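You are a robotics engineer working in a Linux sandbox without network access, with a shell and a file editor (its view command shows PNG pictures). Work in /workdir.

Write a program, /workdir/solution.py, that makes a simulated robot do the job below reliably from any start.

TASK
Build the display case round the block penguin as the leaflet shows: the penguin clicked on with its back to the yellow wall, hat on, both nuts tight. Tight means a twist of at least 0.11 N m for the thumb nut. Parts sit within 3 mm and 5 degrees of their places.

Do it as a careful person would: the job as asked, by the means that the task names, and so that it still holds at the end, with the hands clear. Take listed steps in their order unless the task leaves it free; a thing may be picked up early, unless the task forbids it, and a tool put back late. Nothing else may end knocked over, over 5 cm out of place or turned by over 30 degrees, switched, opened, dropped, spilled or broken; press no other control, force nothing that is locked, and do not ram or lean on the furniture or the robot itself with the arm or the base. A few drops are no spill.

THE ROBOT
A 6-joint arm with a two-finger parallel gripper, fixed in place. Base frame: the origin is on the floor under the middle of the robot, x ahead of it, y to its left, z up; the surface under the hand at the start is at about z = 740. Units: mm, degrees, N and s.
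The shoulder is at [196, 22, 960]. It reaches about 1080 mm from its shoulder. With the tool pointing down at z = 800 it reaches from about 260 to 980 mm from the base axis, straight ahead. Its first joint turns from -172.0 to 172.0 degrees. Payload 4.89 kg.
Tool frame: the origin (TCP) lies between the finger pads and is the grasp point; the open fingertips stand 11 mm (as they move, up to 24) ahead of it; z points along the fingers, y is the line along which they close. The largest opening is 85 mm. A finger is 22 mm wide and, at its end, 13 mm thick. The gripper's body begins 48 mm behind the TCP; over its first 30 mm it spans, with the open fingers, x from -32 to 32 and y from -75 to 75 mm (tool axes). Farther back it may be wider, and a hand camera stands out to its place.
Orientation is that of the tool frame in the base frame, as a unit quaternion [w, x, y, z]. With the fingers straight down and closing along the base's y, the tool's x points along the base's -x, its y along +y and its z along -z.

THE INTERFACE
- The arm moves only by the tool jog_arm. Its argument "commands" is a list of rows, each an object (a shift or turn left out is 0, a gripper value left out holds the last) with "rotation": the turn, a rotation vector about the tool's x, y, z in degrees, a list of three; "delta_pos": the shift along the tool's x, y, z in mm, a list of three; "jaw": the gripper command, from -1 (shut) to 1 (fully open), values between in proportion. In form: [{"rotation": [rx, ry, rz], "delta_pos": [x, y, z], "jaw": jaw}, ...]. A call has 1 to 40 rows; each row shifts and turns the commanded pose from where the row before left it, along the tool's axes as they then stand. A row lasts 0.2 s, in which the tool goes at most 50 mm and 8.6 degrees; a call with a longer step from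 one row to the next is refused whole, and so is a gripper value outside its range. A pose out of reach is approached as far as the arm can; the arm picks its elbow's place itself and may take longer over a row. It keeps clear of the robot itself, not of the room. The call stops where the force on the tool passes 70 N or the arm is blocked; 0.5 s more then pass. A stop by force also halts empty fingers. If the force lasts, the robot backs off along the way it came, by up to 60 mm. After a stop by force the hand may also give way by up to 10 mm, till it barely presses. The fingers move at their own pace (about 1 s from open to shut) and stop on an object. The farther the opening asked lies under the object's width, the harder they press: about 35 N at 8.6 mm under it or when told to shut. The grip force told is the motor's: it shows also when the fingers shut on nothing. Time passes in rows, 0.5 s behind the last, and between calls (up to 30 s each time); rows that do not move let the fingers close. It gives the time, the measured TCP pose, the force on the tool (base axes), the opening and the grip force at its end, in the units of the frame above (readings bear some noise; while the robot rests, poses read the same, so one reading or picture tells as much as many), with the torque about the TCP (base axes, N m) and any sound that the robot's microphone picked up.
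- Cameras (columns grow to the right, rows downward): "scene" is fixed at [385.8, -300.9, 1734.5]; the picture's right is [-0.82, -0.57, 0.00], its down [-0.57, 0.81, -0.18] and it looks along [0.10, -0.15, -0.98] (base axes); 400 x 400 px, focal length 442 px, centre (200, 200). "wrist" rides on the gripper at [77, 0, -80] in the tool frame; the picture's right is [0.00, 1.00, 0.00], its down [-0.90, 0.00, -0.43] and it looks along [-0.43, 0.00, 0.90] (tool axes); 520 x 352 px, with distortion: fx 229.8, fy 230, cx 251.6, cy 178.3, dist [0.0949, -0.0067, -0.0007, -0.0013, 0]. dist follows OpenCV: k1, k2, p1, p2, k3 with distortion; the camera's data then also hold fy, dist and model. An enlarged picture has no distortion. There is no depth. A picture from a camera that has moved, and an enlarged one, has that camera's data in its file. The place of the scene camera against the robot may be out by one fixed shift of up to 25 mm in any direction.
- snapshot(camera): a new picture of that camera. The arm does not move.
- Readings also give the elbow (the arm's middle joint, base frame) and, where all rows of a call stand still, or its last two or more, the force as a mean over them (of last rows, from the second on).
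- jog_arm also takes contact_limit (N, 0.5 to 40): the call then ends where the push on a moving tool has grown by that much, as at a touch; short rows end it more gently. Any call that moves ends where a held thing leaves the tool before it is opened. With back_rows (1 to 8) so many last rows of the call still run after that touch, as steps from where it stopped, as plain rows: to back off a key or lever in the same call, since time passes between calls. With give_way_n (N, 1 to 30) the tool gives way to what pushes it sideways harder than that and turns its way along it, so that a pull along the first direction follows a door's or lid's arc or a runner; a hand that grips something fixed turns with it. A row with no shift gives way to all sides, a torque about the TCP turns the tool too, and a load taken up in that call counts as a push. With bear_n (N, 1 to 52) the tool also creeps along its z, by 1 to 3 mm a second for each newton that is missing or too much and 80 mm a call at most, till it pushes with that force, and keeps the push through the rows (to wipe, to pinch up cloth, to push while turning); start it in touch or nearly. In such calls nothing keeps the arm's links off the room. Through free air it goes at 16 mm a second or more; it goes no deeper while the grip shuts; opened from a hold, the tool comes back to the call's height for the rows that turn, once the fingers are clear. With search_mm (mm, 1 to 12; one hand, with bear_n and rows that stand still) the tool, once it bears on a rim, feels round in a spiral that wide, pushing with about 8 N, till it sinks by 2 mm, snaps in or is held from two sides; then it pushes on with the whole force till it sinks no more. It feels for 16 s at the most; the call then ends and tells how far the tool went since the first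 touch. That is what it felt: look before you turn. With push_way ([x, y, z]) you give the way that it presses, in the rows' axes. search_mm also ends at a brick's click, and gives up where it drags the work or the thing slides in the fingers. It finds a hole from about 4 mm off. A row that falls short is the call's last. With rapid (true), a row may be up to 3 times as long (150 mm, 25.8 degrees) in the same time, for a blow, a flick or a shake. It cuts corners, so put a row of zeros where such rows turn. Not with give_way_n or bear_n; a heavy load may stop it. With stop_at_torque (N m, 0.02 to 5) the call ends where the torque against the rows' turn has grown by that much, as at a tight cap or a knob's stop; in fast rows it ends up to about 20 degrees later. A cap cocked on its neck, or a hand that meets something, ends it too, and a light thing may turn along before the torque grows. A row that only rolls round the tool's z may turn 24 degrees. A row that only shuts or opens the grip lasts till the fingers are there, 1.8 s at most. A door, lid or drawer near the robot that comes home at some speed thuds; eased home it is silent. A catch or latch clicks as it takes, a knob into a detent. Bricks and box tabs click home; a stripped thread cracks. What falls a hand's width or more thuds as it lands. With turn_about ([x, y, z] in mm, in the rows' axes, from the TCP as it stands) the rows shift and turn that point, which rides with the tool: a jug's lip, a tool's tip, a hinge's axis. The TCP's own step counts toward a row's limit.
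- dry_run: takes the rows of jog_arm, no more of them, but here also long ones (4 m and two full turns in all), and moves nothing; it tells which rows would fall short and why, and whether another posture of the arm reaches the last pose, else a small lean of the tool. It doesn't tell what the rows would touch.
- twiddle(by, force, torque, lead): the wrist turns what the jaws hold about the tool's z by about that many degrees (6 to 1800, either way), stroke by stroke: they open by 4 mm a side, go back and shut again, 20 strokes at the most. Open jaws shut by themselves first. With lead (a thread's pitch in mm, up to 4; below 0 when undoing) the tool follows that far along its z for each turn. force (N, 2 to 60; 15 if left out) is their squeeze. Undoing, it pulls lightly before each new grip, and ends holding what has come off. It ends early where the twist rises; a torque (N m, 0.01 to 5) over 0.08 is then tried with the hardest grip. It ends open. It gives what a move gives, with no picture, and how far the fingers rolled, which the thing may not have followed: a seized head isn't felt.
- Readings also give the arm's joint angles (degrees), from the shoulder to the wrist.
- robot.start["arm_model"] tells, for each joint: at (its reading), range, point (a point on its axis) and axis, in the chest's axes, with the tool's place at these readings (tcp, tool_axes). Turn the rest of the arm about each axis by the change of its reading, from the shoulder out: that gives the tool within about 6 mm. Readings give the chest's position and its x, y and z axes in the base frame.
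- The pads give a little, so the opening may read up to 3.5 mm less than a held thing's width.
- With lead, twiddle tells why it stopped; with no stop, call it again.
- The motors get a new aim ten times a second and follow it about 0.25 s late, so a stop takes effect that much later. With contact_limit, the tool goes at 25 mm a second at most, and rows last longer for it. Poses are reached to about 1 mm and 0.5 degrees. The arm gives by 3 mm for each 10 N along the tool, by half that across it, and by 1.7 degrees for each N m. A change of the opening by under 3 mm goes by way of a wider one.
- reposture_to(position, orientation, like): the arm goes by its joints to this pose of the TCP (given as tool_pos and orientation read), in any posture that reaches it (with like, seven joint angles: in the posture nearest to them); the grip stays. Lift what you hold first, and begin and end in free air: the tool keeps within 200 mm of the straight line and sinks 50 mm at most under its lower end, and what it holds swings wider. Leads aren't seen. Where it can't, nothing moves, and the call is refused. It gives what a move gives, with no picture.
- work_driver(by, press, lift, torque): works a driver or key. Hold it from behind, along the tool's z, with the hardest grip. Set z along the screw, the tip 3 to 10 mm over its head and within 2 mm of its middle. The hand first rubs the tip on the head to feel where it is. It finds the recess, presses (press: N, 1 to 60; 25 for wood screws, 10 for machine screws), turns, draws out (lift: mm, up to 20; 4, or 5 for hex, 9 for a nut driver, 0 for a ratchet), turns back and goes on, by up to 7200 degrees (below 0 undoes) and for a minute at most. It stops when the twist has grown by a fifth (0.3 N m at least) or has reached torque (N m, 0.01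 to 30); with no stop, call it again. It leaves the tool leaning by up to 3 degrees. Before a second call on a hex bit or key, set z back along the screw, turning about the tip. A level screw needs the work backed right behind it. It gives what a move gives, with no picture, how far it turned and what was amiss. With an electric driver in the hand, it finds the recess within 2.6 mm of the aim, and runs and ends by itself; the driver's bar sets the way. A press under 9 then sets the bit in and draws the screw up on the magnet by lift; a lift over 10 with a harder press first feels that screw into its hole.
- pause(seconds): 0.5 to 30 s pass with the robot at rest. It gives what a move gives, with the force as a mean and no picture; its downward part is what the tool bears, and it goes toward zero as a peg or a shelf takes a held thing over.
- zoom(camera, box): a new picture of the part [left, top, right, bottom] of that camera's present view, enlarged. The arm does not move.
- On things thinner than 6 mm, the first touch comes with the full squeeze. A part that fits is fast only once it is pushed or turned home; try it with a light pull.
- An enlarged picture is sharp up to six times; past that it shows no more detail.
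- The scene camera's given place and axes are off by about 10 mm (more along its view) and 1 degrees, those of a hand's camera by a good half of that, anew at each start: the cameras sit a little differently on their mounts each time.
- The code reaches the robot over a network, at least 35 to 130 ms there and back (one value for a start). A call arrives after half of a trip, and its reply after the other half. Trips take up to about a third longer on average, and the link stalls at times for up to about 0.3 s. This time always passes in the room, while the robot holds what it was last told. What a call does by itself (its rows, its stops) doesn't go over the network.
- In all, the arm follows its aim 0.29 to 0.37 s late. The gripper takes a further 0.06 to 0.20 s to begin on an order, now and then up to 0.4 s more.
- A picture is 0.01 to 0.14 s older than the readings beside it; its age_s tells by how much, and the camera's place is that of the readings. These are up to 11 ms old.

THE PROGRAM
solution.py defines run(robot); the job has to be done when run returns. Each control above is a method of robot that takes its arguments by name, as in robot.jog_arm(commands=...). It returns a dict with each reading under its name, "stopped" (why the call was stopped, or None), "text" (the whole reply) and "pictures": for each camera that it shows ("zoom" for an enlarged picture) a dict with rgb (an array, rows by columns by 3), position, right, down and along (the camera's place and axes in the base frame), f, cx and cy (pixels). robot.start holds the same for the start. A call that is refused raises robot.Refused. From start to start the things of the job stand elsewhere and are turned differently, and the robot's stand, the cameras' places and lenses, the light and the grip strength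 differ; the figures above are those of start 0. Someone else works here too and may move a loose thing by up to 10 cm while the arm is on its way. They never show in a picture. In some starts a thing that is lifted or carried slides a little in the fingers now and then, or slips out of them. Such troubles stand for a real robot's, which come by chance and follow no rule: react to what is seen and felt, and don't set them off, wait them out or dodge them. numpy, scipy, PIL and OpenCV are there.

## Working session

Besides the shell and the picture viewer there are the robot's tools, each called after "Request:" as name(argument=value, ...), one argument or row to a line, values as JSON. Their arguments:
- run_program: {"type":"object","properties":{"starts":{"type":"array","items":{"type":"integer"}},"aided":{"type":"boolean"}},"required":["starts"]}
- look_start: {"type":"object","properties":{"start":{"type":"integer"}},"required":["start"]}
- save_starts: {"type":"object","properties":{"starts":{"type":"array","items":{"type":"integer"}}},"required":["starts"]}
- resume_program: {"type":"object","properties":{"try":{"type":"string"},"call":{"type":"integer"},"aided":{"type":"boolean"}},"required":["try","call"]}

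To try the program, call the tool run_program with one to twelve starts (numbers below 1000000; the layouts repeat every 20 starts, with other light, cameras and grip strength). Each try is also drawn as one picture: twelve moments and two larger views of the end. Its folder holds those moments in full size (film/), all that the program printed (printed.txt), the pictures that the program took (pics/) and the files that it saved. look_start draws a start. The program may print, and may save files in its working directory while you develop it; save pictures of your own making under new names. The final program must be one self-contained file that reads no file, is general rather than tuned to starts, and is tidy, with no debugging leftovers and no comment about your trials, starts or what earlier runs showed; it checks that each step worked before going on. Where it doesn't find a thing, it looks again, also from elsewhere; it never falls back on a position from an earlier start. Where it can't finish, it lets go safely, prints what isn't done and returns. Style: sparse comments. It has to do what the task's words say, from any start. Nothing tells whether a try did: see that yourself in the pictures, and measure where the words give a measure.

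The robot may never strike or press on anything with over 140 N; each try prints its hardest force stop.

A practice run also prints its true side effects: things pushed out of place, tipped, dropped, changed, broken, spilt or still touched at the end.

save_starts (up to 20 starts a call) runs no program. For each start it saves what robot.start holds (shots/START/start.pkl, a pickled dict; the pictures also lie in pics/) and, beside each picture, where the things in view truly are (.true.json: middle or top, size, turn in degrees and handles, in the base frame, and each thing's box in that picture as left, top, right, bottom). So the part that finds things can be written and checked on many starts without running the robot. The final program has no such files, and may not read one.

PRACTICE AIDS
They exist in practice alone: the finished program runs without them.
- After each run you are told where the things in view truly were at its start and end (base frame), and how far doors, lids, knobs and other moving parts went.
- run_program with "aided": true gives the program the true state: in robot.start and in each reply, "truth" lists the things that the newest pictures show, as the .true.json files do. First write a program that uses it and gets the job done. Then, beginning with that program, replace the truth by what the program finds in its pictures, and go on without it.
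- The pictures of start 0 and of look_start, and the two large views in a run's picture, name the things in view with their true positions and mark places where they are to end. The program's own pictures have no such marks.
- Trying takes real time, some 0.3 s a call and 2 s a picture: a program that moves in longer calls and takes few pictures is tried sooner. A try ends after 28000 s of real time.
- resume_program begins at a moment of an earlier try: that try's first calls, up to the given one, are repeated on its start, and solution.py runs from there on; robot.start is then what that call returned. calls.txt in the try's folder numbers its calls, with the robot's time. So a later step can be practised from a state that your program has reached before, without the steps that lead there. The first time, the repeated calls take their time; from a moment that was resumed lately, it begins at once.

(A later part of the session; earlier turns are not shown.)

View /tmp/b.jpg

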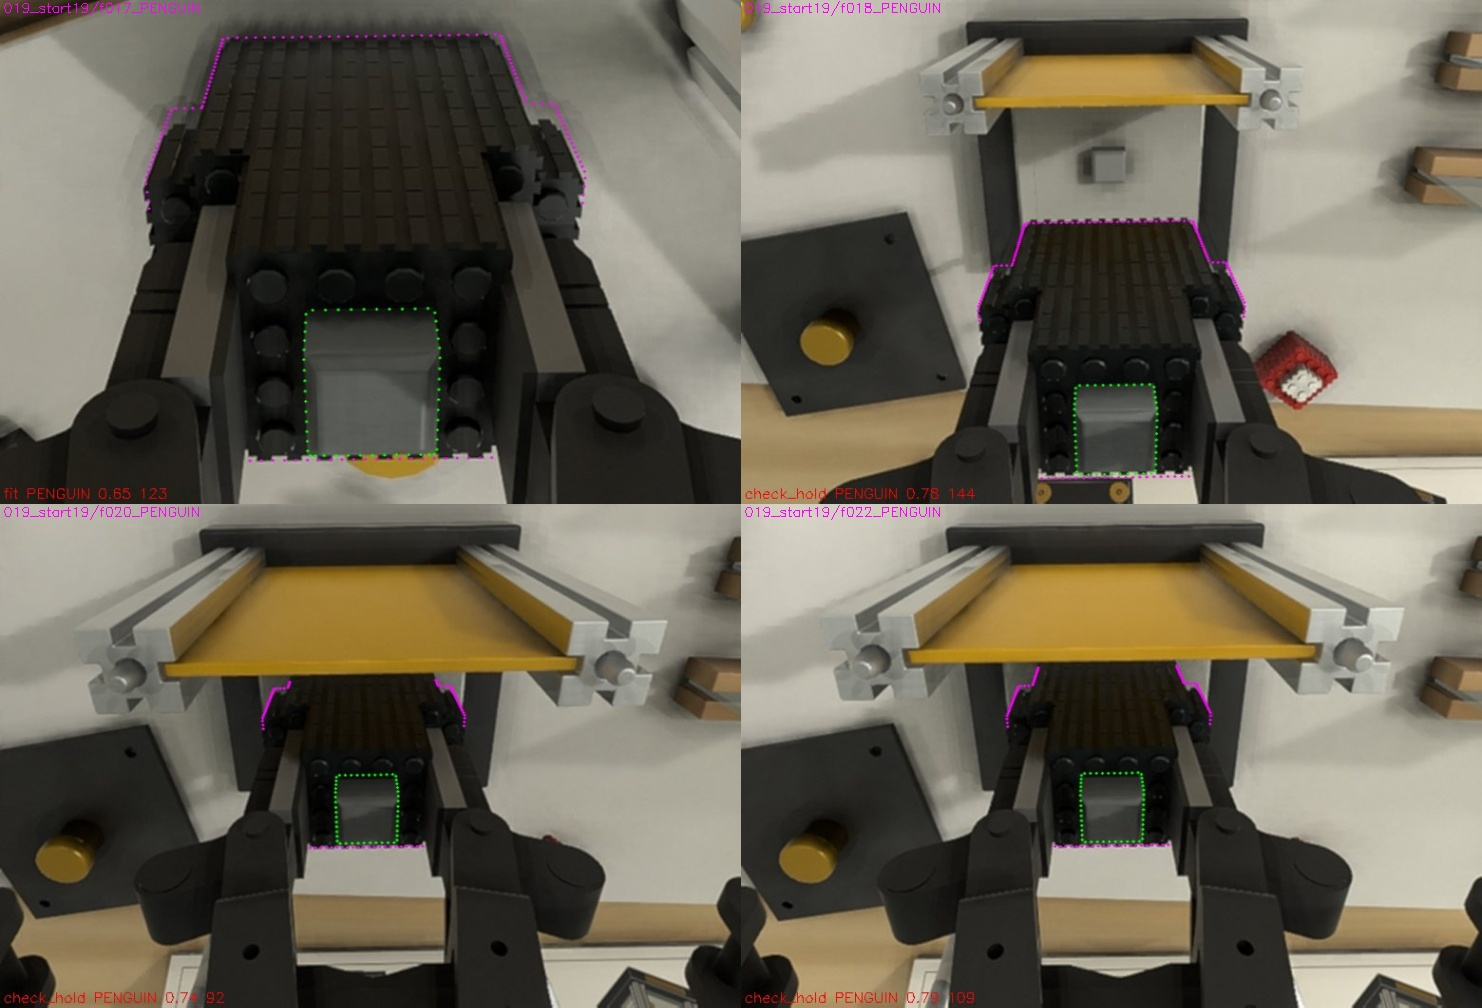

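```bash
cd /workdir && ls && wc -l src/*.py && cat src/a_geom.py src/b_models.py
```

```text
base.py
dbg.py
dev.py
e1.py
e10.py
e11.py
e12.py
e2.py
e3.py
e4.py
e5.py
e6.py
e7.py
e8.py
e9.py
eh.py
g1.py
g2.py
g3.py
g4.py
log.txt
m.py
mk.sh
mount0.pkl
o1.txt
o2.txt
pics
runs
shots
sl.sh
sm.py
solution.py
src
src_019
src_old
start0
t1.py
t2.py
t3.py
t4.py
t5.py
t6.py
t7.py
t8.py
t9.py
t_boards.py
t_common.py
t_j.py
t_setup.py
tab.py
truth.py
v
  160 src/a_geom.py
  105 src/b_models.py
  186 src/c_fit.py
  163 src/d_find.py
  145 src/e_arm.py
  298 src/f_bench.py
  367 src/g_job.py
 1424 total
"""Builds the display case round the block penguin.

Every part is a model of convex solids. The models are found in the wrist camera's pictures by
colour, fitted to their edges, and used again to keep the hand clear of its surroundings.
"""
import copy
import functools
import itertools

import cv2
import numpy as np
from scipy import ndimage
from scipy.spatial import ConvexHull
from scipy.spatial.transform import Rotation


# ---------------------------------------------------------------- geometry

def rot(v):
    return Rotation.from_rotvec(v, degrees=True).as_matrix()


def rotvec(R):
    return Rotation.from_matrix(R[:3, :3]).as_rotvec(degrees=True)


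def frame(p=(0, 0, 0), R=None):
    T = np.eye(4)
    T[:3, 3] = p
    if R is not None:
        T[:3, :3] = R
    return T


def shift(x=0.0, y=0.0, z=0.0):
    return frame((x, y, z))


def turn(x=0.0, y=0.0, z=0.0):
    return frame(R=rot([x, y, z]))


def inv(T):
    return frame(-T[:3, :3].T @ T[:3, 3], T[:3, :3].T)


def apply(T, P):
    return np.asarray(P, float) @ T[:3, :3].T + T[:3, 3]


def unit(v):
    return v / np.maximum(np.linalg.norm(v, axis=-1, keepdims=True), 1e-9)


def wrap(a, period=360.0):
    return (a + period / 2) % period - period / 2


def yaw_of(T):
    return np.degrees(np.arctan2(T[1, 0], T[0, 0]))


def tilt_of(T):
    return np.degrees(np.arccos(np.clip(abs(T[2, 2]), 0, 1)))


def gap(A, B):
    return np.linalg.norm(A[:3, 3] - B[:3, 3])


def lattice(xs, ys):
    return np.stack(np.broadcast_arrays(np.asarray(xs)[None], np.asarray(ys)[:, None], 0.0), -1)


class Solid:
    """A convex piece of one colour."""

    def __init__(self, points, colour, creases=False, edges=True):
        self.points, self.colour, self.creases = np.asarray(points, float), colour, creases
        hull = ConvexHull(self.points)
        eq = hull.equations
        self.planes = eq[np.unique(eq.round(5), axis=0, return_index=True)[1]]
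        self.facets = self.points[hull.simplices], eq[:, :3]
        self.edges = [(*self.points[np.delete(hull.simplices[i], k)], eq[i, :3], eq[j, :3])
                      for i in range(len(eq)) for k, j in enumerate(hull.neighbors[i])
                      if edges and i < j and eq[i, :3] @ eq[j, :3] < 0.9999]


def box(x, y, z, colour=None, bevel=0.0, **options):
    x, y, z = [(-s, s) if np.isscalar(s) else sorted(s) for s in (x, y, z)]
    points = [(a, b, c) for a in x for b in y for c in (z[0], z[1] - bevel)]
    if bevel:
        points += [(a, b, z[1]) for a in (x[0] + bevel, x[1] - bevel) for b in (y[0] + bevel, y[1] - bevel)]
    return Solid(points, colour, **options)


def lathe(x, y, profile, colour, sides=24, **options):
    angles = np.arange(sides) * 2 * np.pi / sides
    return Solid([(x + r * np.cos(a), y + r * np.sin(a), z) for r, z in profile for a in angles], colour, **options)


class Model:
    def __init__(self, solids, step=2.0):
        self.solids = solids
        self.planes = np.vstack([s.planes for s in solids])
        self.starts = np.cumsum([0] + [len(s.planes) for s in solids[:-1]])
        self.colours = np.array([s.colour for s in solids])
        self.corners = np.vstack([s.points for s in solids])
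        self.half = np.ptp(self.corners, axis=0) / 2
        self.centre = self.corners.min(0) + self.half
        self.radius = np.linalg.norm(self.corners - self.centre, axis=1).max()
        rows = []
        for i, s in enumerate(solids):
            for a, b, n1, n2 in s.edges:
                length = np.linalg.norm(b - a)
                count = int(np.clip(length / step + 0.53, 1, 30))
                if length > 0.45:
                    rows += [(*(a + (b - a) * (k + 0.5) / count), *(b - a) / length, *n1, *n2, i, s.creases)
                             for k in range(count)]
        rows = np.array(rows).reshape(-1, 14)
        own = rows[:, 12].astype(int)
        merged = (self.depth(rows[:, :3]) < 0.02) & (self.colours == self.colours[own][:, None])
        self.samples = rows[merged.sum(1) < 2]

    @functools.cache
    def surface(self, spacing):
        """Points spread over the outside, with the normal and the colour at each."""
        rng = np.random.default_rng(0)
        points, normals, colours = [], [], []
        for s in self.solids:
            corners, facing = s.facets
            area = np.linalg.norm(np.cross(corners[:, 1] - corners[:, 0], corners[:, 2] - corners[:, 0]), axis=1) / 2
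            count = int(area.sum() / spacing ** 2) + 1
            which = np.searchsorted(np.cumsum(area), (np.arange(count) + 0.5) / count * area.sum())
            points.append((corners[which] * rng.dirichlet([1, 1, 1], count)[..., None]).sum(1))
            normals.append(facing[which])
            colours += [s.colour] * count
        points, normals = np.vstack(points), np.vstack(normals)
        outside = self.depth(points + 0.1 * normals).min(1) > 0
        return points[outside], normals[outside], np.array(colours)[outside]

    def skin(self):
        """Points along the edges and over the faces, for clearance checks."""
        along = [np.linspace(a, b, int(np.linalg.norm(b - a) / 4) + 2) for s in self.solids for a, b, _, _ in s.edges]
        return np.vstack(along + [self.surface(7.0)[0]])

    def depth(self, P):
        """Signed distance (a lower bound) from each point to each solid."""
        return np.maximum.reduceat(P @ self.planes[:, :3].T + self.planes[:, 3], self.starts, axis=1)

    def cast(self, eye, P, grow=0.0):
        """Where the rays from eye to P (0 to 1) enter each solid; inf where they miss."""
        start = self.planes[:, :3] @ eye + self.planes[:, 3] - grow
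        rate = (P - eye) @ self.planes[:, :3].T
        rate[np.abs(rate) < 1e-9] = 1e-9
        t = -start / rate
        enter = np.maximum.reduceat(np.where(rate < 0, t, 0), self.starts, axis=1)
        leave = np.minimum.reduceat(np.where(rate > 0, t, np.inf), self.starts, axis=1)
        return np.where(enter < leave, enter, np.inf)


# ---------------------------------------------------------------- the parts

RGB = dict(dark=(45, 45, 48), floor=(150, 150, 148), metal=(150, 152, 160), peg=(125, 127, 135), gold=(175, 135, 30),
           red=(150, 35, 35), white=(200, 200, 200), board=(175, 175, 175), wood=(165, 120, 80), pane=(150, 165, 175),
           hole=(25, 22, 20))


@functools.cache
def colour_step(front, behind):
    if not behind:
        return np.zeros(3)
    a, b = np.array(RGB[front], float), np.array(RGB[behind], float)
    d = a - b
    tint = d - d.mean()
    if np.linalg.norm(tint) > 45 and min(a.max(), b.max()) > 100:
        return unit(tint)
    return unit(d) if np.linalg.norm(d) > 110 else np.zeros(3)


def post_solids(x=0.0, y=0.0, z=0.0):
    return [box((x + a * 2.13, x + a * 8.9), (y + b * 2.13, y + b * 8.9), (z, z + 100), 'metal', creases=True)
            for a in (-1, 1) for b in (-1, 1)] + [
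        box((x - 5.42, x + 5.42), (y - 5.42, y + 5.42), (z, z + 99.99), 'metal', creases=True)]


def rod(x, y, top):
    return lathe(x, y, [(2.4, BASE), (2.4, top - 1.5), (1.4, top)], 'metal', 12, creases=True)


# The plinth's origin is the middle of its underside; the yellow wall is on its +y side.
CORNER, BASE, FLOOR, POST_TOP, ROD_TOP = 46.0, 20.0, 24.0, 120.0, 135.4
HEAD, PEG, LID_THICK, LID_TOP = 66.0, 9.5, 5.0, 125.0
PLINTH = Model([box(61.7, 61.7, (0, BASE), 'dark', 0.6), box(44, 36.6, (BASE, FLOOR), 'floor'),
                box(36.6, 44, (BASE, FLOOR - 0.01), 'floor'),
                box(7.75, 7.75, (FLOOR, FLOOR + PEG), 'peg', 1.3, creases=True),
                box(40, (CORNER - 1.5, CORNER + 1.5), (BASE, 119), 'gold')]
               + [s for x in (-CORNER, CORNER)
                  for s in (*post_solids(x, CORNER, BASE), rod(x, CORNER, 126), rod(x, -CORNER, ROD_TOP))], 2.5)
PENGUIN = Model([box(24.7, 16.7, (0, 42), 'dark'), box(16.7, 16.7, (41, HEAD + 0.2), 'dark'),
                 box(7.75, 7.75, (HEAD + 0.2, HEAD + PEG), 'peg', 1.3), box(8.6, (-24.7, -16.7), (48, 54), 'gold'),
                 box(15.5, (-16.8, -16.7), (6, 40), 'white', edges=False)]
                + [s for a in (-1, 1) for s in (box((a * 7.4, a * 24.6), (-24.7, -16.7), (0, 6), 'gold'),
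                                                box((a * 24, a * 32.7), 8.7, (12, 36), 'dark'))], 1.5)
HAT = Model([box(16.5, 16.5, (0, 18), 'red'), box(8.6, 8.6, (18, 24), 'white')], 1.0)
POST = Model(post_solids(), 1.5)
PANE = Model([box(40, 1.5, (0, 99), 'pane', creases=True)], 0.3)
LID = Model([box(58, 58, (0, LID_THICK), 'dark'), lathe(0, 0, [(12.9, LID_THICK), (12.9, 25)], 'dark', edges=False),
             lathe(0, 0, [(13, 25), (13, 26), (12, 27)], 'gold')])
CLOSED = Model(PLINTH.solids + [Solid(s.points + [0, 0, POST_TOP], s.colour) for s in LID.solids], 2.5)
NUT = Model([lathe(0, 0, [(11.3, 3), (11.3, 13.5), (10.8, 14)], 'gold', 32),
             lathe(0, 0, [(7, 0), (7, 3)], 'gold', 12, edges=False),
             lathe(0, 0, [(2.6, 14), (2.6, 14.05)], 'hole', 16)], 1.0)

# The work board's origin is the middle of its top; +y points away from the robot, to the leaflet.
BOARD_THICK, BOARD_HALF, RACK_HEIGHT = 8.0, np.array([300.0, 155.0]), 20.0
SLOTS, PINS = [(-200, -110), (-200, -55), (-200, 0)], [(190, -100), (260, -100)]
RACKS = Model([box((x - 44.8, x + 44.8), (y + s * 2.4, y + s * 11.8), (0, RACK_HEIGHT), 'wood')
               for x, y in SLOTS for s in (-1, 1)]
              + [lathe(x, y, [(2.4, 0), (2.4, RACK_HEIGHT)], 'metal', 6, edges=False) for x, y in PINS], 3.0)
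BOARD = Model([box(*BOARD_HALF, (-BOARD_THICK, 0), 'board')] + RACKS.solids, 6.0)
KEEP_OUT = Model([box(2000, 2000, (-100, -BOARD_THICK)), box(*BOARD_HALF, (-BOARD_THICK, 0)),
                  box((345, 700), 400, (-BOARD_THICK, 45)),
                  Solid([(x, y, z) for x in (-340, 350) for y, z in ((180, -8), (315, 262), (450, 262), (450, -8))],
                        None)], 1e3)


def tip_reach(opening):
    """How far the fingertips stand ahead of the TCP."""
    return np.sqrt(57.0 ** 2 - (opening / 2 - 5.2) ** 2) - 32.3


@functools.cache
def hand_model(opening, with_camera=True):
    y, z = opening / 2, tip_reach(opening)
    solids = [box(32, 45, (-85, -48)), box(39, 42, (-260, -78))]
    if with_camera:
        solids += [box((62, 102), 18, (-112, -70)), box((30, 70), 5, (-112, -90))]
    for s in (-1, 1):
        solids += [box(11, (s * y, s * (y + 7.5)), (z - 38, z)),
                   Solid([(a, s * (y + b), z - c) for a in (-11, 11)
                          for b, c in ((7, 4), (13.5, 4), (33, 45), (7, 45))], None),
                   box(14, (s * (y + 10), s * (y + 33)), (z - 58, z - 39)),
                   box(13.5, (s * 60, s * 75), (-95, -33), bevel=3),
                   Solid([(a, s * (b + c), d) for a in (-19.5, 19.5) for c in (-6, 6)
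                          for b, d in ((y + 7.5, z - 38), (y + 7.5, z - 46), (12.7, -78))], None)]
    return Model(solids, step=1e3)


WRIST = Model([box((-48, 160), 55, (-300, -190))], 1e3)


def clearance(model, T, things, enough=12.0):
    """A lower bound of the distance between the model and the things."""
    for other, U in things:
        for a, b, M in ((model, other, inv(T) @ U), (other, model, inv(U) @ T)):
            if enough < 0 or (np.abs(apply(M, b.centre) - a.centre) > a.half + b.radius + enough).any():
                break
            P = apply(M, b.skin)
            P = P[(np.abs(P - a.centre) < a.half + enough).all(1)]
            if not len(P):
                break
            enough = min(enough, a.depth(P).min())
    return enough
```

```bash
cd /workdir && cat src/c_fit.py src/d_find.py
```

```text
# ---------------------------------------------------------------- pictures and edge fitting

class View:
    """A wrist picture, with the hand's pose and the camera's corrected mount."""

    def __init__(self, picture, camera, opening):
        self.camera, self.opening = camera, opening
        self.rgb = np.asarray(picture['rgb'], np.float32)
        self.smooth = cv2.GaussianBlur(self.rgb, (0, 0), 0.7)
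        self.f, self.c = picture['f'], np.array([picture['cx'], picture['cy']]) - 0.5
        self.stated = stated_pose(picture)

    @property
    def hand(self):
        return self.stated @ inv(self.camera.on_hand)

    @property
    def pose(self):
        return self.stated @ self.camera.error

    @property
    def eye(self):
        return self.pose[:3, 3]

    def project(self, P):
        X = apply(inv(self.pose), P)
        return X[..., :2] / np.maximum(X[..., 2:], 1e-3) * self.f + self.c

    def rays(self, uv):
        d = (np.asarray(uv, float) - self.c) / self.f
        return np.concatenate([d, np.ones_like(d[..., :1])], -1) @ self.pose[:3, :3].T

    def on_plane(self, uv, z):
        d = self.rays(uv)
        return self.eye + d * (z - self.eye[2]) / d[..., 2:]

    def inside(self, uv, margin=2):
        h, w = self.rgb.shape[:2]
        return (uv.min(-1) > margin) & (uv[..., 0] < w - 1 - margin) & (uv[..., 1] < h - 1 - margin)

    def unhidden(self, P, others=()):
        free = np.ones(len(P), bool)
        for model, T in [(hand_model(round(self.opening), False), self.hand), *others]:
            free &= model.cast(apply(inv(T), self.eye), apply(inv(T), P), 0.6).min(1) > 1
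        return free


def stated_pose(picture):
    u, _, vt = np.linalg.svd(np.array([picture['right'], picture['down'], picture['along']], float).T)
    return frame(picture['position'], u @ vt)


def sample(image, uv):
    uv = uv.astype(np.float32)
    return cv2.remap(image, uv[..., 0], uv[..., 1], cv2.INTER_LINEAR, borderMode=cv2.BORDER_REPLICATE)


def visible_edges(model, T, view, others, ground):
    """Edge points to be seen: index, outward direction and the colour step (zero if unknown)."""
    eye = apply(inv(T), view.eye)
    S = model.samples
    ray = unit(S[:, :3] - eye)
    front1, front2 = (ray * S[:, 6:9]).sum(1) < 0, (ray * S[:, 9:12]).sum(1) < 0
    outline = front1 != front2
    crease = front1 & front2 & (S[:, 13] > 0) & ((S[:, 6:9] * S[:, 9:12]).sum(1) < 0.5)
    index = np.flatnonzero((outline | crease) & view.inside(view.project(apply(T, S[:, :3])), 4)
                           & (np.abs((ray * S[:, 3:6]).sum(1)) < 0.995))
    S, ray, outline = S[index], ray[index], outline[index]
    P, own = S[:, :3], S[:, 12].astype(int)
    out = unit(np.cross(ray, S[:, 3:6]))
    out *= np.sign((out * (S[:, 6:9] + S[:, 9:12])).sum(1) + 1e-9)[:, None]
    inner, outer = model.cast(eye, P - 0.03 * out), model.cast(eye, P + 0.03 * out)
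    reach = np.linalg.norm(P - eye, axis=1)
    keep = np.isfinite(inner.min(1)) & (inner.argmin(1) == own) & ((outer.min(1) - 1) * reach > -0.8)
    behind = np.where(np.isfinite(outer.min(1)), model.colours[outer.argmin(1)], ground or '')
    apart = (np.minimum(outer.min(1), 9) - 1) * reach > 1.5
    step = np.array([colour_step(a, b) for a, b in zip(model.colours[own], behind)]).reshape(-1, 3)
    step[~outline] = 0
    keep &= step.any(1) | ((S[:, 13] > 0) & (apart | ~outline)) | ((behind == '') & outline)
    keep &= view.unhidden(apply(T, P), others)
    return index[keep], out[keep], step[keep]


class Profiles:
    """The edge strength across each visible model edge, and how a change of pose moves it."""

    def __init__(self, model, T, view, reach, pivot, others, ground):
        self.index, out, step = visible_edges(model, T, view, others, ground)
        S = model.samples[self.index]
        to_camera = inv(view.pose) @ T
        X = apply(to_camera, S[:, :3])
        uv = view.project(apply(T, S[:, :3]))
        along = unit(view.project(apply(T, S[:, :3] + 0.1 * S[:, 3:6])) - uv)
        normal = along[:, ::-1] * [1, -1]
        normal *= np.sign(((view.project(apply(T, S[:, :3] + 0.1 * out)) - uv) * normal).sum(1))[:, None]
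        self.pixel = X[:, 2] / view.f
        self.uv, self.normal = uv, normal
        g = np.c_[normal, -(normal * X[:, :2]).sum(1) / X[:, 2]]
        h = g @ (to_camera @ pivot)[:3, :3]
        self.J = np.c_[h, np.radians(np.cross(apply(inv(pivot), S[:, :3]), h)), -g, -np.radians(np.cross(X, g))]
        self.offsets = np.linspace(-reach, reach, 81)
        if not len(S):
            self.strength = np.zeros((0, 81))
            return
        at = uv[:, None] + normal[:, None] * (self.offsets / self.pixel[:, None])[..., None]
        half = np.maximum(0.7, reach / 60 / self.pixel)[:, None, None] * normal[:, None]
        change = sum(sample(view.smooth, at - half + k * along[:, None])
                     - sample(view.smooth, at + half + k * along[:, None]) for k in (-2, 0, 2)) / 3
        known = step.any(1)[:, None]
        strength = np.where(known, np.maximum((change * step[:, None]).sum(2), 0), np.linalg.norm(change, axis=2))
        self.strength = strength * view.inside(at, 1)


class Fit:
    def __init__(self, T, share, count, spread):
        self.T, self.share, self.count, self.spread = T, share, count, spread

    def good(self, share=0.6, count=25):
        return self.share >= share and self.count >= count

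    def merit(self):
        return self.share * self.count


def best_shift(J, strength, offsets, sigma):
    """The pose change that lays most edges on strong picture edges, by a shrinking random search."""
    rng = np.random.default_rng(0)
    cell = offsets[1] - offsets[0]
    score = strength / (0.5 * strength.max(1, keepdims=True) + 0.5 * strength + 5)
    rows = np.arange(len(J))
    pool, spread = np.zeros((1, 6)), np.minimum(sigma, 0.5 * offsets[-1] / (np.sqrt((J ** 2).mean(0)) + 1e-9))
    for width, count in ((5, 2500), (5, 800), (3, 800), (3, 600), (1, 500), (1, 400)):
        table = ndimage.uniform_filter1d(ndimage.maximum_filter1d(score, width, axis=1), 3, axis=1)
        table = np.pad(table, ((0, 0), (1, 1)))
        pool = np.vstack([pool, pool[rng.integers(len(pool), size=count)] + rng.normal(size=(count, 6)) * spread])
        at = np.clip(np.rint((pool @ J.T - offsets[0]) / cell).astype(int) + 1, 0, table.shape[1] - 1)
        total = table[rows, at].mean(1) - 0.002 * ((pool / sigma) ** 2).sum(1)
        pool, spread = pool[np.argsort(-total)[:12]], spread * 0.5
    return pool[0]


def nearest_peaks(strength, offsets, expected, width):
    left, mid, right = strength[:, :-2], strength[:, 1:-1], strength[:, 2:]
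    peak = (mid >= left) & (mid > right) & (mid > 3)
    where = offsets[1:-1] + (offsets[1] - offsets[0]) * 0.5 * (right - left) / np.maximum(2 * mid - left - right, 1e-6)
    merit = peak * mid * np.exp(-0.5 * ((where - expected[:, None]) / width[:, None]) ** 2)
    rows, k = np.arange(len(mid)), merit.argmax(1)
    return where[rows, k], np.where(merit[rows, k] > 0.05, mid[rows, k], 0)


def fit_edges(model, T, views, sigma, reach=3.0, pivot=np.eye(4), others=(), ground='board', prior=None,
              calibrate=False, tight=0.25):
    """Fits the model's pose to the pictures. sigma bounds shift and turn in the pivot's axes."""
    sigma = np.maximum(sigma, 1e-3)
    prior, camera = T if prior is None else prior, views[0].camera
    free = 12 if calibrate else 6
    weight0 = 1 / np.r_[sigma, 6, 6, 6, 1, 1, 1][:free] ** 2
    stages = [(reach, True)] * (reach > 1.6) + [(reach / 2.5, True)] * (reach > 5)
    stages += [(min(reach, 2.0), False), (1.2, False)]
    for span, search in stages:
        sets = [Profiles(model, T, v, span, pivot, others, ground) for v in views]
        J, strength, pixel = [np.concatenate([getattr(s, k) for s in sets]) for k in ('J', 'strength', 'pixel')]
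        if len(J) < 8:
            return Fit(T, 0.0, 0, np.full(6, np.inf))
        offsets, J = sets[0].offsets, J[:, :free]
        D, E = inv(pivot) @ inv(T) @ prior @ pivot, inv(camera.error)
        home = np.r_[D[:3, 3], rotvec(D), E[:3, 3], rotvec(E)][:free]
        delta = np.zeros(free)
        if search and not calibrate:
            few = slice(None, None, len(J) // 500 + 1)
            delta[:6] = best_shift(J[few], strength[few], offsets, sigma)
        first = span / 2 if calibrate else max(span / 6, 0.4)
        for width in np.geomspace(first, tight if span < 2.1 else first / 2, 6):
            width = np.hypot(width, 0.4 * pixel)
            where, height = nearest_peaks(strength, offsets, J @ delta, 1.5 * width)
            miss = (where - J @ delta) / width
            w = height / (height + 12) / (1 + miss ** 2) ** 2 / (0.3 ** 2 + pixel ** 2)
            H = J.T @ (J * w[:, None]) + np.diag(weight0)
            delta = np.linalg.solve(H, J.T @ (w * where) + weight0 * home)
        T = T @ pivot @ frame(delta[:3], rot(delta[3:6])) @ inv(pivot)
        if calibrate:
            camera.error = camera.error @ frame(delta[6:9], rot(delta[9:]))
    hit = (height > 4) & (np.abs(where - J @ delta) < np.hypot(1.4 * tight, 0.7 * pixel))
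    return Fit(T, hit.mean(), int(hit.sum()), np.sqrt(np.diag(np.linalg.inv(H)))[:6])


# ---------------------------------------------------------------- finding things by colour

SHADES = dict(dark=0, gold=1, hole=1, red=2, wood=3, board=4, floor=4, white=4, peg=4, metal=5, pane=6)
TELLING = np.array([1, 1, 1, 1, 0.3, 0.3, 1])


def ramp(x, zero, one):
    return np.clip((x - zero) / (one - zero), 0, 1)


def guess_white(view):
    pixels = view.smooth[::4, ::4].reshape(-1, 3)
    pixels = pixels[pixels.sum(1) > np.median(pixels.sum(1))]
    tint = np.ptp(pixels, axis=1) / pixels.max(1)
    return np.median(pixels[tint < np.percentile(tint, 40)], axis=0)


def silhouette(view, points, grow=0):
    mask = np.zeros(view.rgb.shape[:2], np.uint8)
    points = points[apply(inv(view.pose), points)[:, 2] > 5]
    if len(points) > 2:
        hull = cv2.convexHull(np.rint(np.clip(view.project(points), -4000, 4000)).astype(np.int32))
        cv2.fillConvexPoly(mask, hull, 1)
        if grow:
            cv2.polylines(mask, [hull], True, 1, 2 * grow + 1)
    return mask > 0


class Shades:
    """How much each pixel looks like each material, leaving out what known things account for."""

    def __init__(self, view, white, known=(), held=()):
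        self.view, self.blurs = view, {}
        c = view.smooth / white
        level = c.max(2) + 0.03
        warm, red = (c[..., 0] - c[..., 2]) / level, (c[..., 0] - c[..., 1]) / level
        plain, lit = ramp(np.abs(warm), 0.2, 0.1), ramp(level, 0.42, 0.6)
        around = ndimage.grey_closing(level, 41)
        self.maps = np.array([
            (1 - lit) * ramp(warm, 0.5, 0.3),
            ramp(warm, 0.36, 0.5) * ramp(red, 0.45, 0.33) * ramp(level, 0.12, 0.25),
            ramp(red, 0.25, 0.42),
            ramp(warm, 0.1, 0.2) * ramp(warm, 0.6, 0.45) * ramp(level, 0.3, 0.5),
            plain * lit,
            plain * ramp(level, 0.25, 0.4) * ramp(level / around, 0.96, 0.86),
            lit * np.maximum(ramp(warm, -0.01, -0.045), ramp(np.abs(warm - 0.15), 0.1, 0.05))], np.float32)
        for model, T in known:
            grow = int(3 * view.f / gap(T, view.pose)) + 1
            for s in model.solids:
                if s.colour in SHADES:
                    self.maps[SHADES[s.colour], silhouette(view, apply(T, s.points), grow)] = 0
        self.open = np.pad(np.ones(np.array(level.shape) - 2, np.float32), 1)
        for model, T in [(hand_model(round(view.opening), False), view.hand), *held]:
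            for s in model.solids:
                self.open[silhouette(view, apply(T, s.points), 3)] = 0

    def blurred(self, shade, size):
        if (shade, size) not in self.blurs:
            self.blurs[shade, size] = cv2.blur(self.maps[shade] * self.open, (size, size)).ravel()
        return self.blurs[shade, size]

    def pixels(self, X):
        h, w = self.open.shape
        scale = self.view.f / np.maximum(X[..., 2], 1)
        u, v = (np.clip(X[..., k] * scale + self.view.c[k] + 0.5, 0, n - 1).astype(int) for k, n in enumerate((w, h)))
        return v * w + u


def match_board(shades, middle):
    """Matches the plain board, its racks and the wood round it to the picture laid flat."""
    cell = 5.0
    plan = lattice(np.arange(-66, 67) * cell, np.arange(-37, 38) * cell)
    inset = (BOARD_HALF - np.abs(plan[..., :2])).min(2)
    pattern = np.where(inset < 0, -1, np.where(inset < 30, 1, 0.2))
    to_rack = RACKS.depth(plan.reshape(-1, 3) + [0, 0, 5])[:, RACKS.colours == 'wood'].min(1).reshape(inset.shape)
    pattern = np.where(to_rack < 2.5, -4, np.where(to_rack < 16, 2.4, pattern))
    ground = lattice(np.arange(-126, 127) * cell, np.arange(-97, 98) * cell)
    plain = ((shades.maps[SHADES['board']] - shades.maps[SHADES['wood']]) * shades.open).ravel()
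    found = []
    for yaw in range(0, 360, 3):
        T = shift(*middle) @ turn(z=yaw)
        flat = plain[shades.pixels(apply(inv(shades.view.pose) @ T, ground))]
        _, score, _, at = cv2.minMaxLoc(cv2.matchTemplate(flat, pattern.astype(np.float32), cv2.TM_CCORR))
        found.append((score / np.abs(pattern).sum(), T @ shift(*(np.array(at) - 60) * cell)))
    return max(found, key=lambda f: f[0])


@functools.cache
def appearance(model):
    """Surface points with their material, and what each counts for when seen from each of many ways."""
    spacing = np.sqrt(len(model.surface(model.radius / 8)[0]) / 400) * model.radius / 8
    points, normals, colours = model.surface(spacing)
    z, angle = np.linspace(-0.995, 0.995, 160), np.arange(160) * 2.39996
    ways = np.c_[np.sqrt(1 - z ** 2) * np.cos(angle), np.sqrt(1 - z ** 2) * np.sin(angle), z]
    weights = [np.maximum(normals @ w, 0) * (model.cast(model.centre + 9 * model.radius * w,
                                                        points + 0.1 * normals).min(1) > 1) for w in ways]
    shade, weights = np.array([SHADES[c] for c in colours]), np.array(weights, np.float32)
    which = np.unique(colours, return_inverse=True)[1]
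    weights *= TELLING[shade] / np.sqrt(np.bincount(which, weights.mean(0))[which] + 0.1)
    return points, shade, np.bincount(shade, weights.sum(0)).argmax(), ways, weights


def likeness(model, poses, shades):
    """For each pose, how well the colours agree with the model and end round it (0 to 1)."""
    if len(poses) > 3000:
        return np.concatenate([likeness(model, poses[i:i + 3000], shades) for i in range(0, len(poses), 3000)])
    points, shade, main, ways, weights = appearance(model)
    angles = np.arange(16) * np.pi / 8
    ring = 1.25 * model.radius * np.c_[np.cos(angles), np.sin(angles), 0 * angles]
    agree, seen, whole, spill = np.zeros((4, len(poses)))
    for s in shades:
        M = (inv(s.view.pose) @ poses).astype(np.float32)
        centre = M[:, :3, :3] @ model.centre + M[:, :3, 3]
        w = weights[(np.einsum('nij,ni->nj', M[:, :3, :3], -centre) @ ways.T).argmax(1)]
        at = s.pixels(points.astype(np.float32) @ M[:, :3, :3].transpose(0, 2, 1) + M[:, None, :3, 3])
        whole += w.sum(1) / len(shades)
        w = w * s.open.ravel()[at]
        agree += (w * s.maps.ravel()[at + shade * s.open.size]).sum(1)
        seen += w.sum(1)
        at = s.pixels(centre[:, None] + ring)
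        spill += w.sum(1) * (s.open.ravel()[at] * s.maps[main].ravel()[at]).mean(1)
    return (agree - 0.7 * spill) / np.maximum(seen, 0.7 * whole)


def polish(model, T, shades, sigma, rounds=6):
    """The best pose near T by a shrinking random search; sigma is in the base's axes."""
    rng = np.random.default_rng(0)
    pool, sigma = T[None], np.array(sigma, float)
    for _ in range(rounds):
        tries = pool[rng.integers(len(pool), size=200)]
        steps = rng.normal(size=(200, 6)) * sigma
        centres = tries[:, :3, :3] @ model.centre + tries[:, :3, 3] + steps[:, :3]
        tries[:, :3, :3] = rot(steps[:, 3:]) @ tries[:, :3, :3]
        tries[:, :3, 3] = centres - tries[:, :3, :3] @ model.centre
        pool = np.vstack([pool, tries])
        score = likeness(model, pool, shades)
        pool, sigma = pool[np.argsort(-score)[:8]], sigma * 0.65
    return score.max(), pool[0]


def search(model, attitudes, spots, shades, count, tilt=0.0):
    """The best few different poses, with the model's middle over one of the spots (on their ground)."""
    main, poses = appearance(model)[2], []
    for R in attitudes:
        middles = spots + [0, 0, ((model.centre - model.corners) @ R[2]).max()]
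        promise = np.zeros(len(spots))
        for s in shades:
            size = int(model.radius * s.view.f / np.linalg.norm(spots.mean(0) - s.view.eye)) + 1
            promise += s.blurred(main, size)[s.pixels(apply(inv(s.view.pose), middles))]
        middles = middles[np.argsort(-promise)[:min(int((promise > 0.05).sum()), 30000 // len(attitudes))]]
        poses.append(np.tile(frame(R=R), (len(middles), 1, 1)))
        poses[-1][:, :3, 3] = middles - R @ model.centre
    poses, found, step = np.vstack(poses), [], model.radius / 10
    score = likeness(model, poses, shades) if len(poses) else []
    while len(found) < count and len(poses):
        T = poses[score.argmax()]
        found.append(polish(model, T, shades, [step, step, 1 + tilt / 6, tilt, tilt, 8]))
        apart = np.linalg.norm((poses - T) @ [*model.centre, 1], axis=1) > 0.6 * model.radius
        apart |= (poses[:, :3, :3] * T[:3, :3]).sum((1, 2)) < 2.7
        poses, score = poses[apart], score[apart]
    return sorted(found, key=lambda f: -f[0])
```

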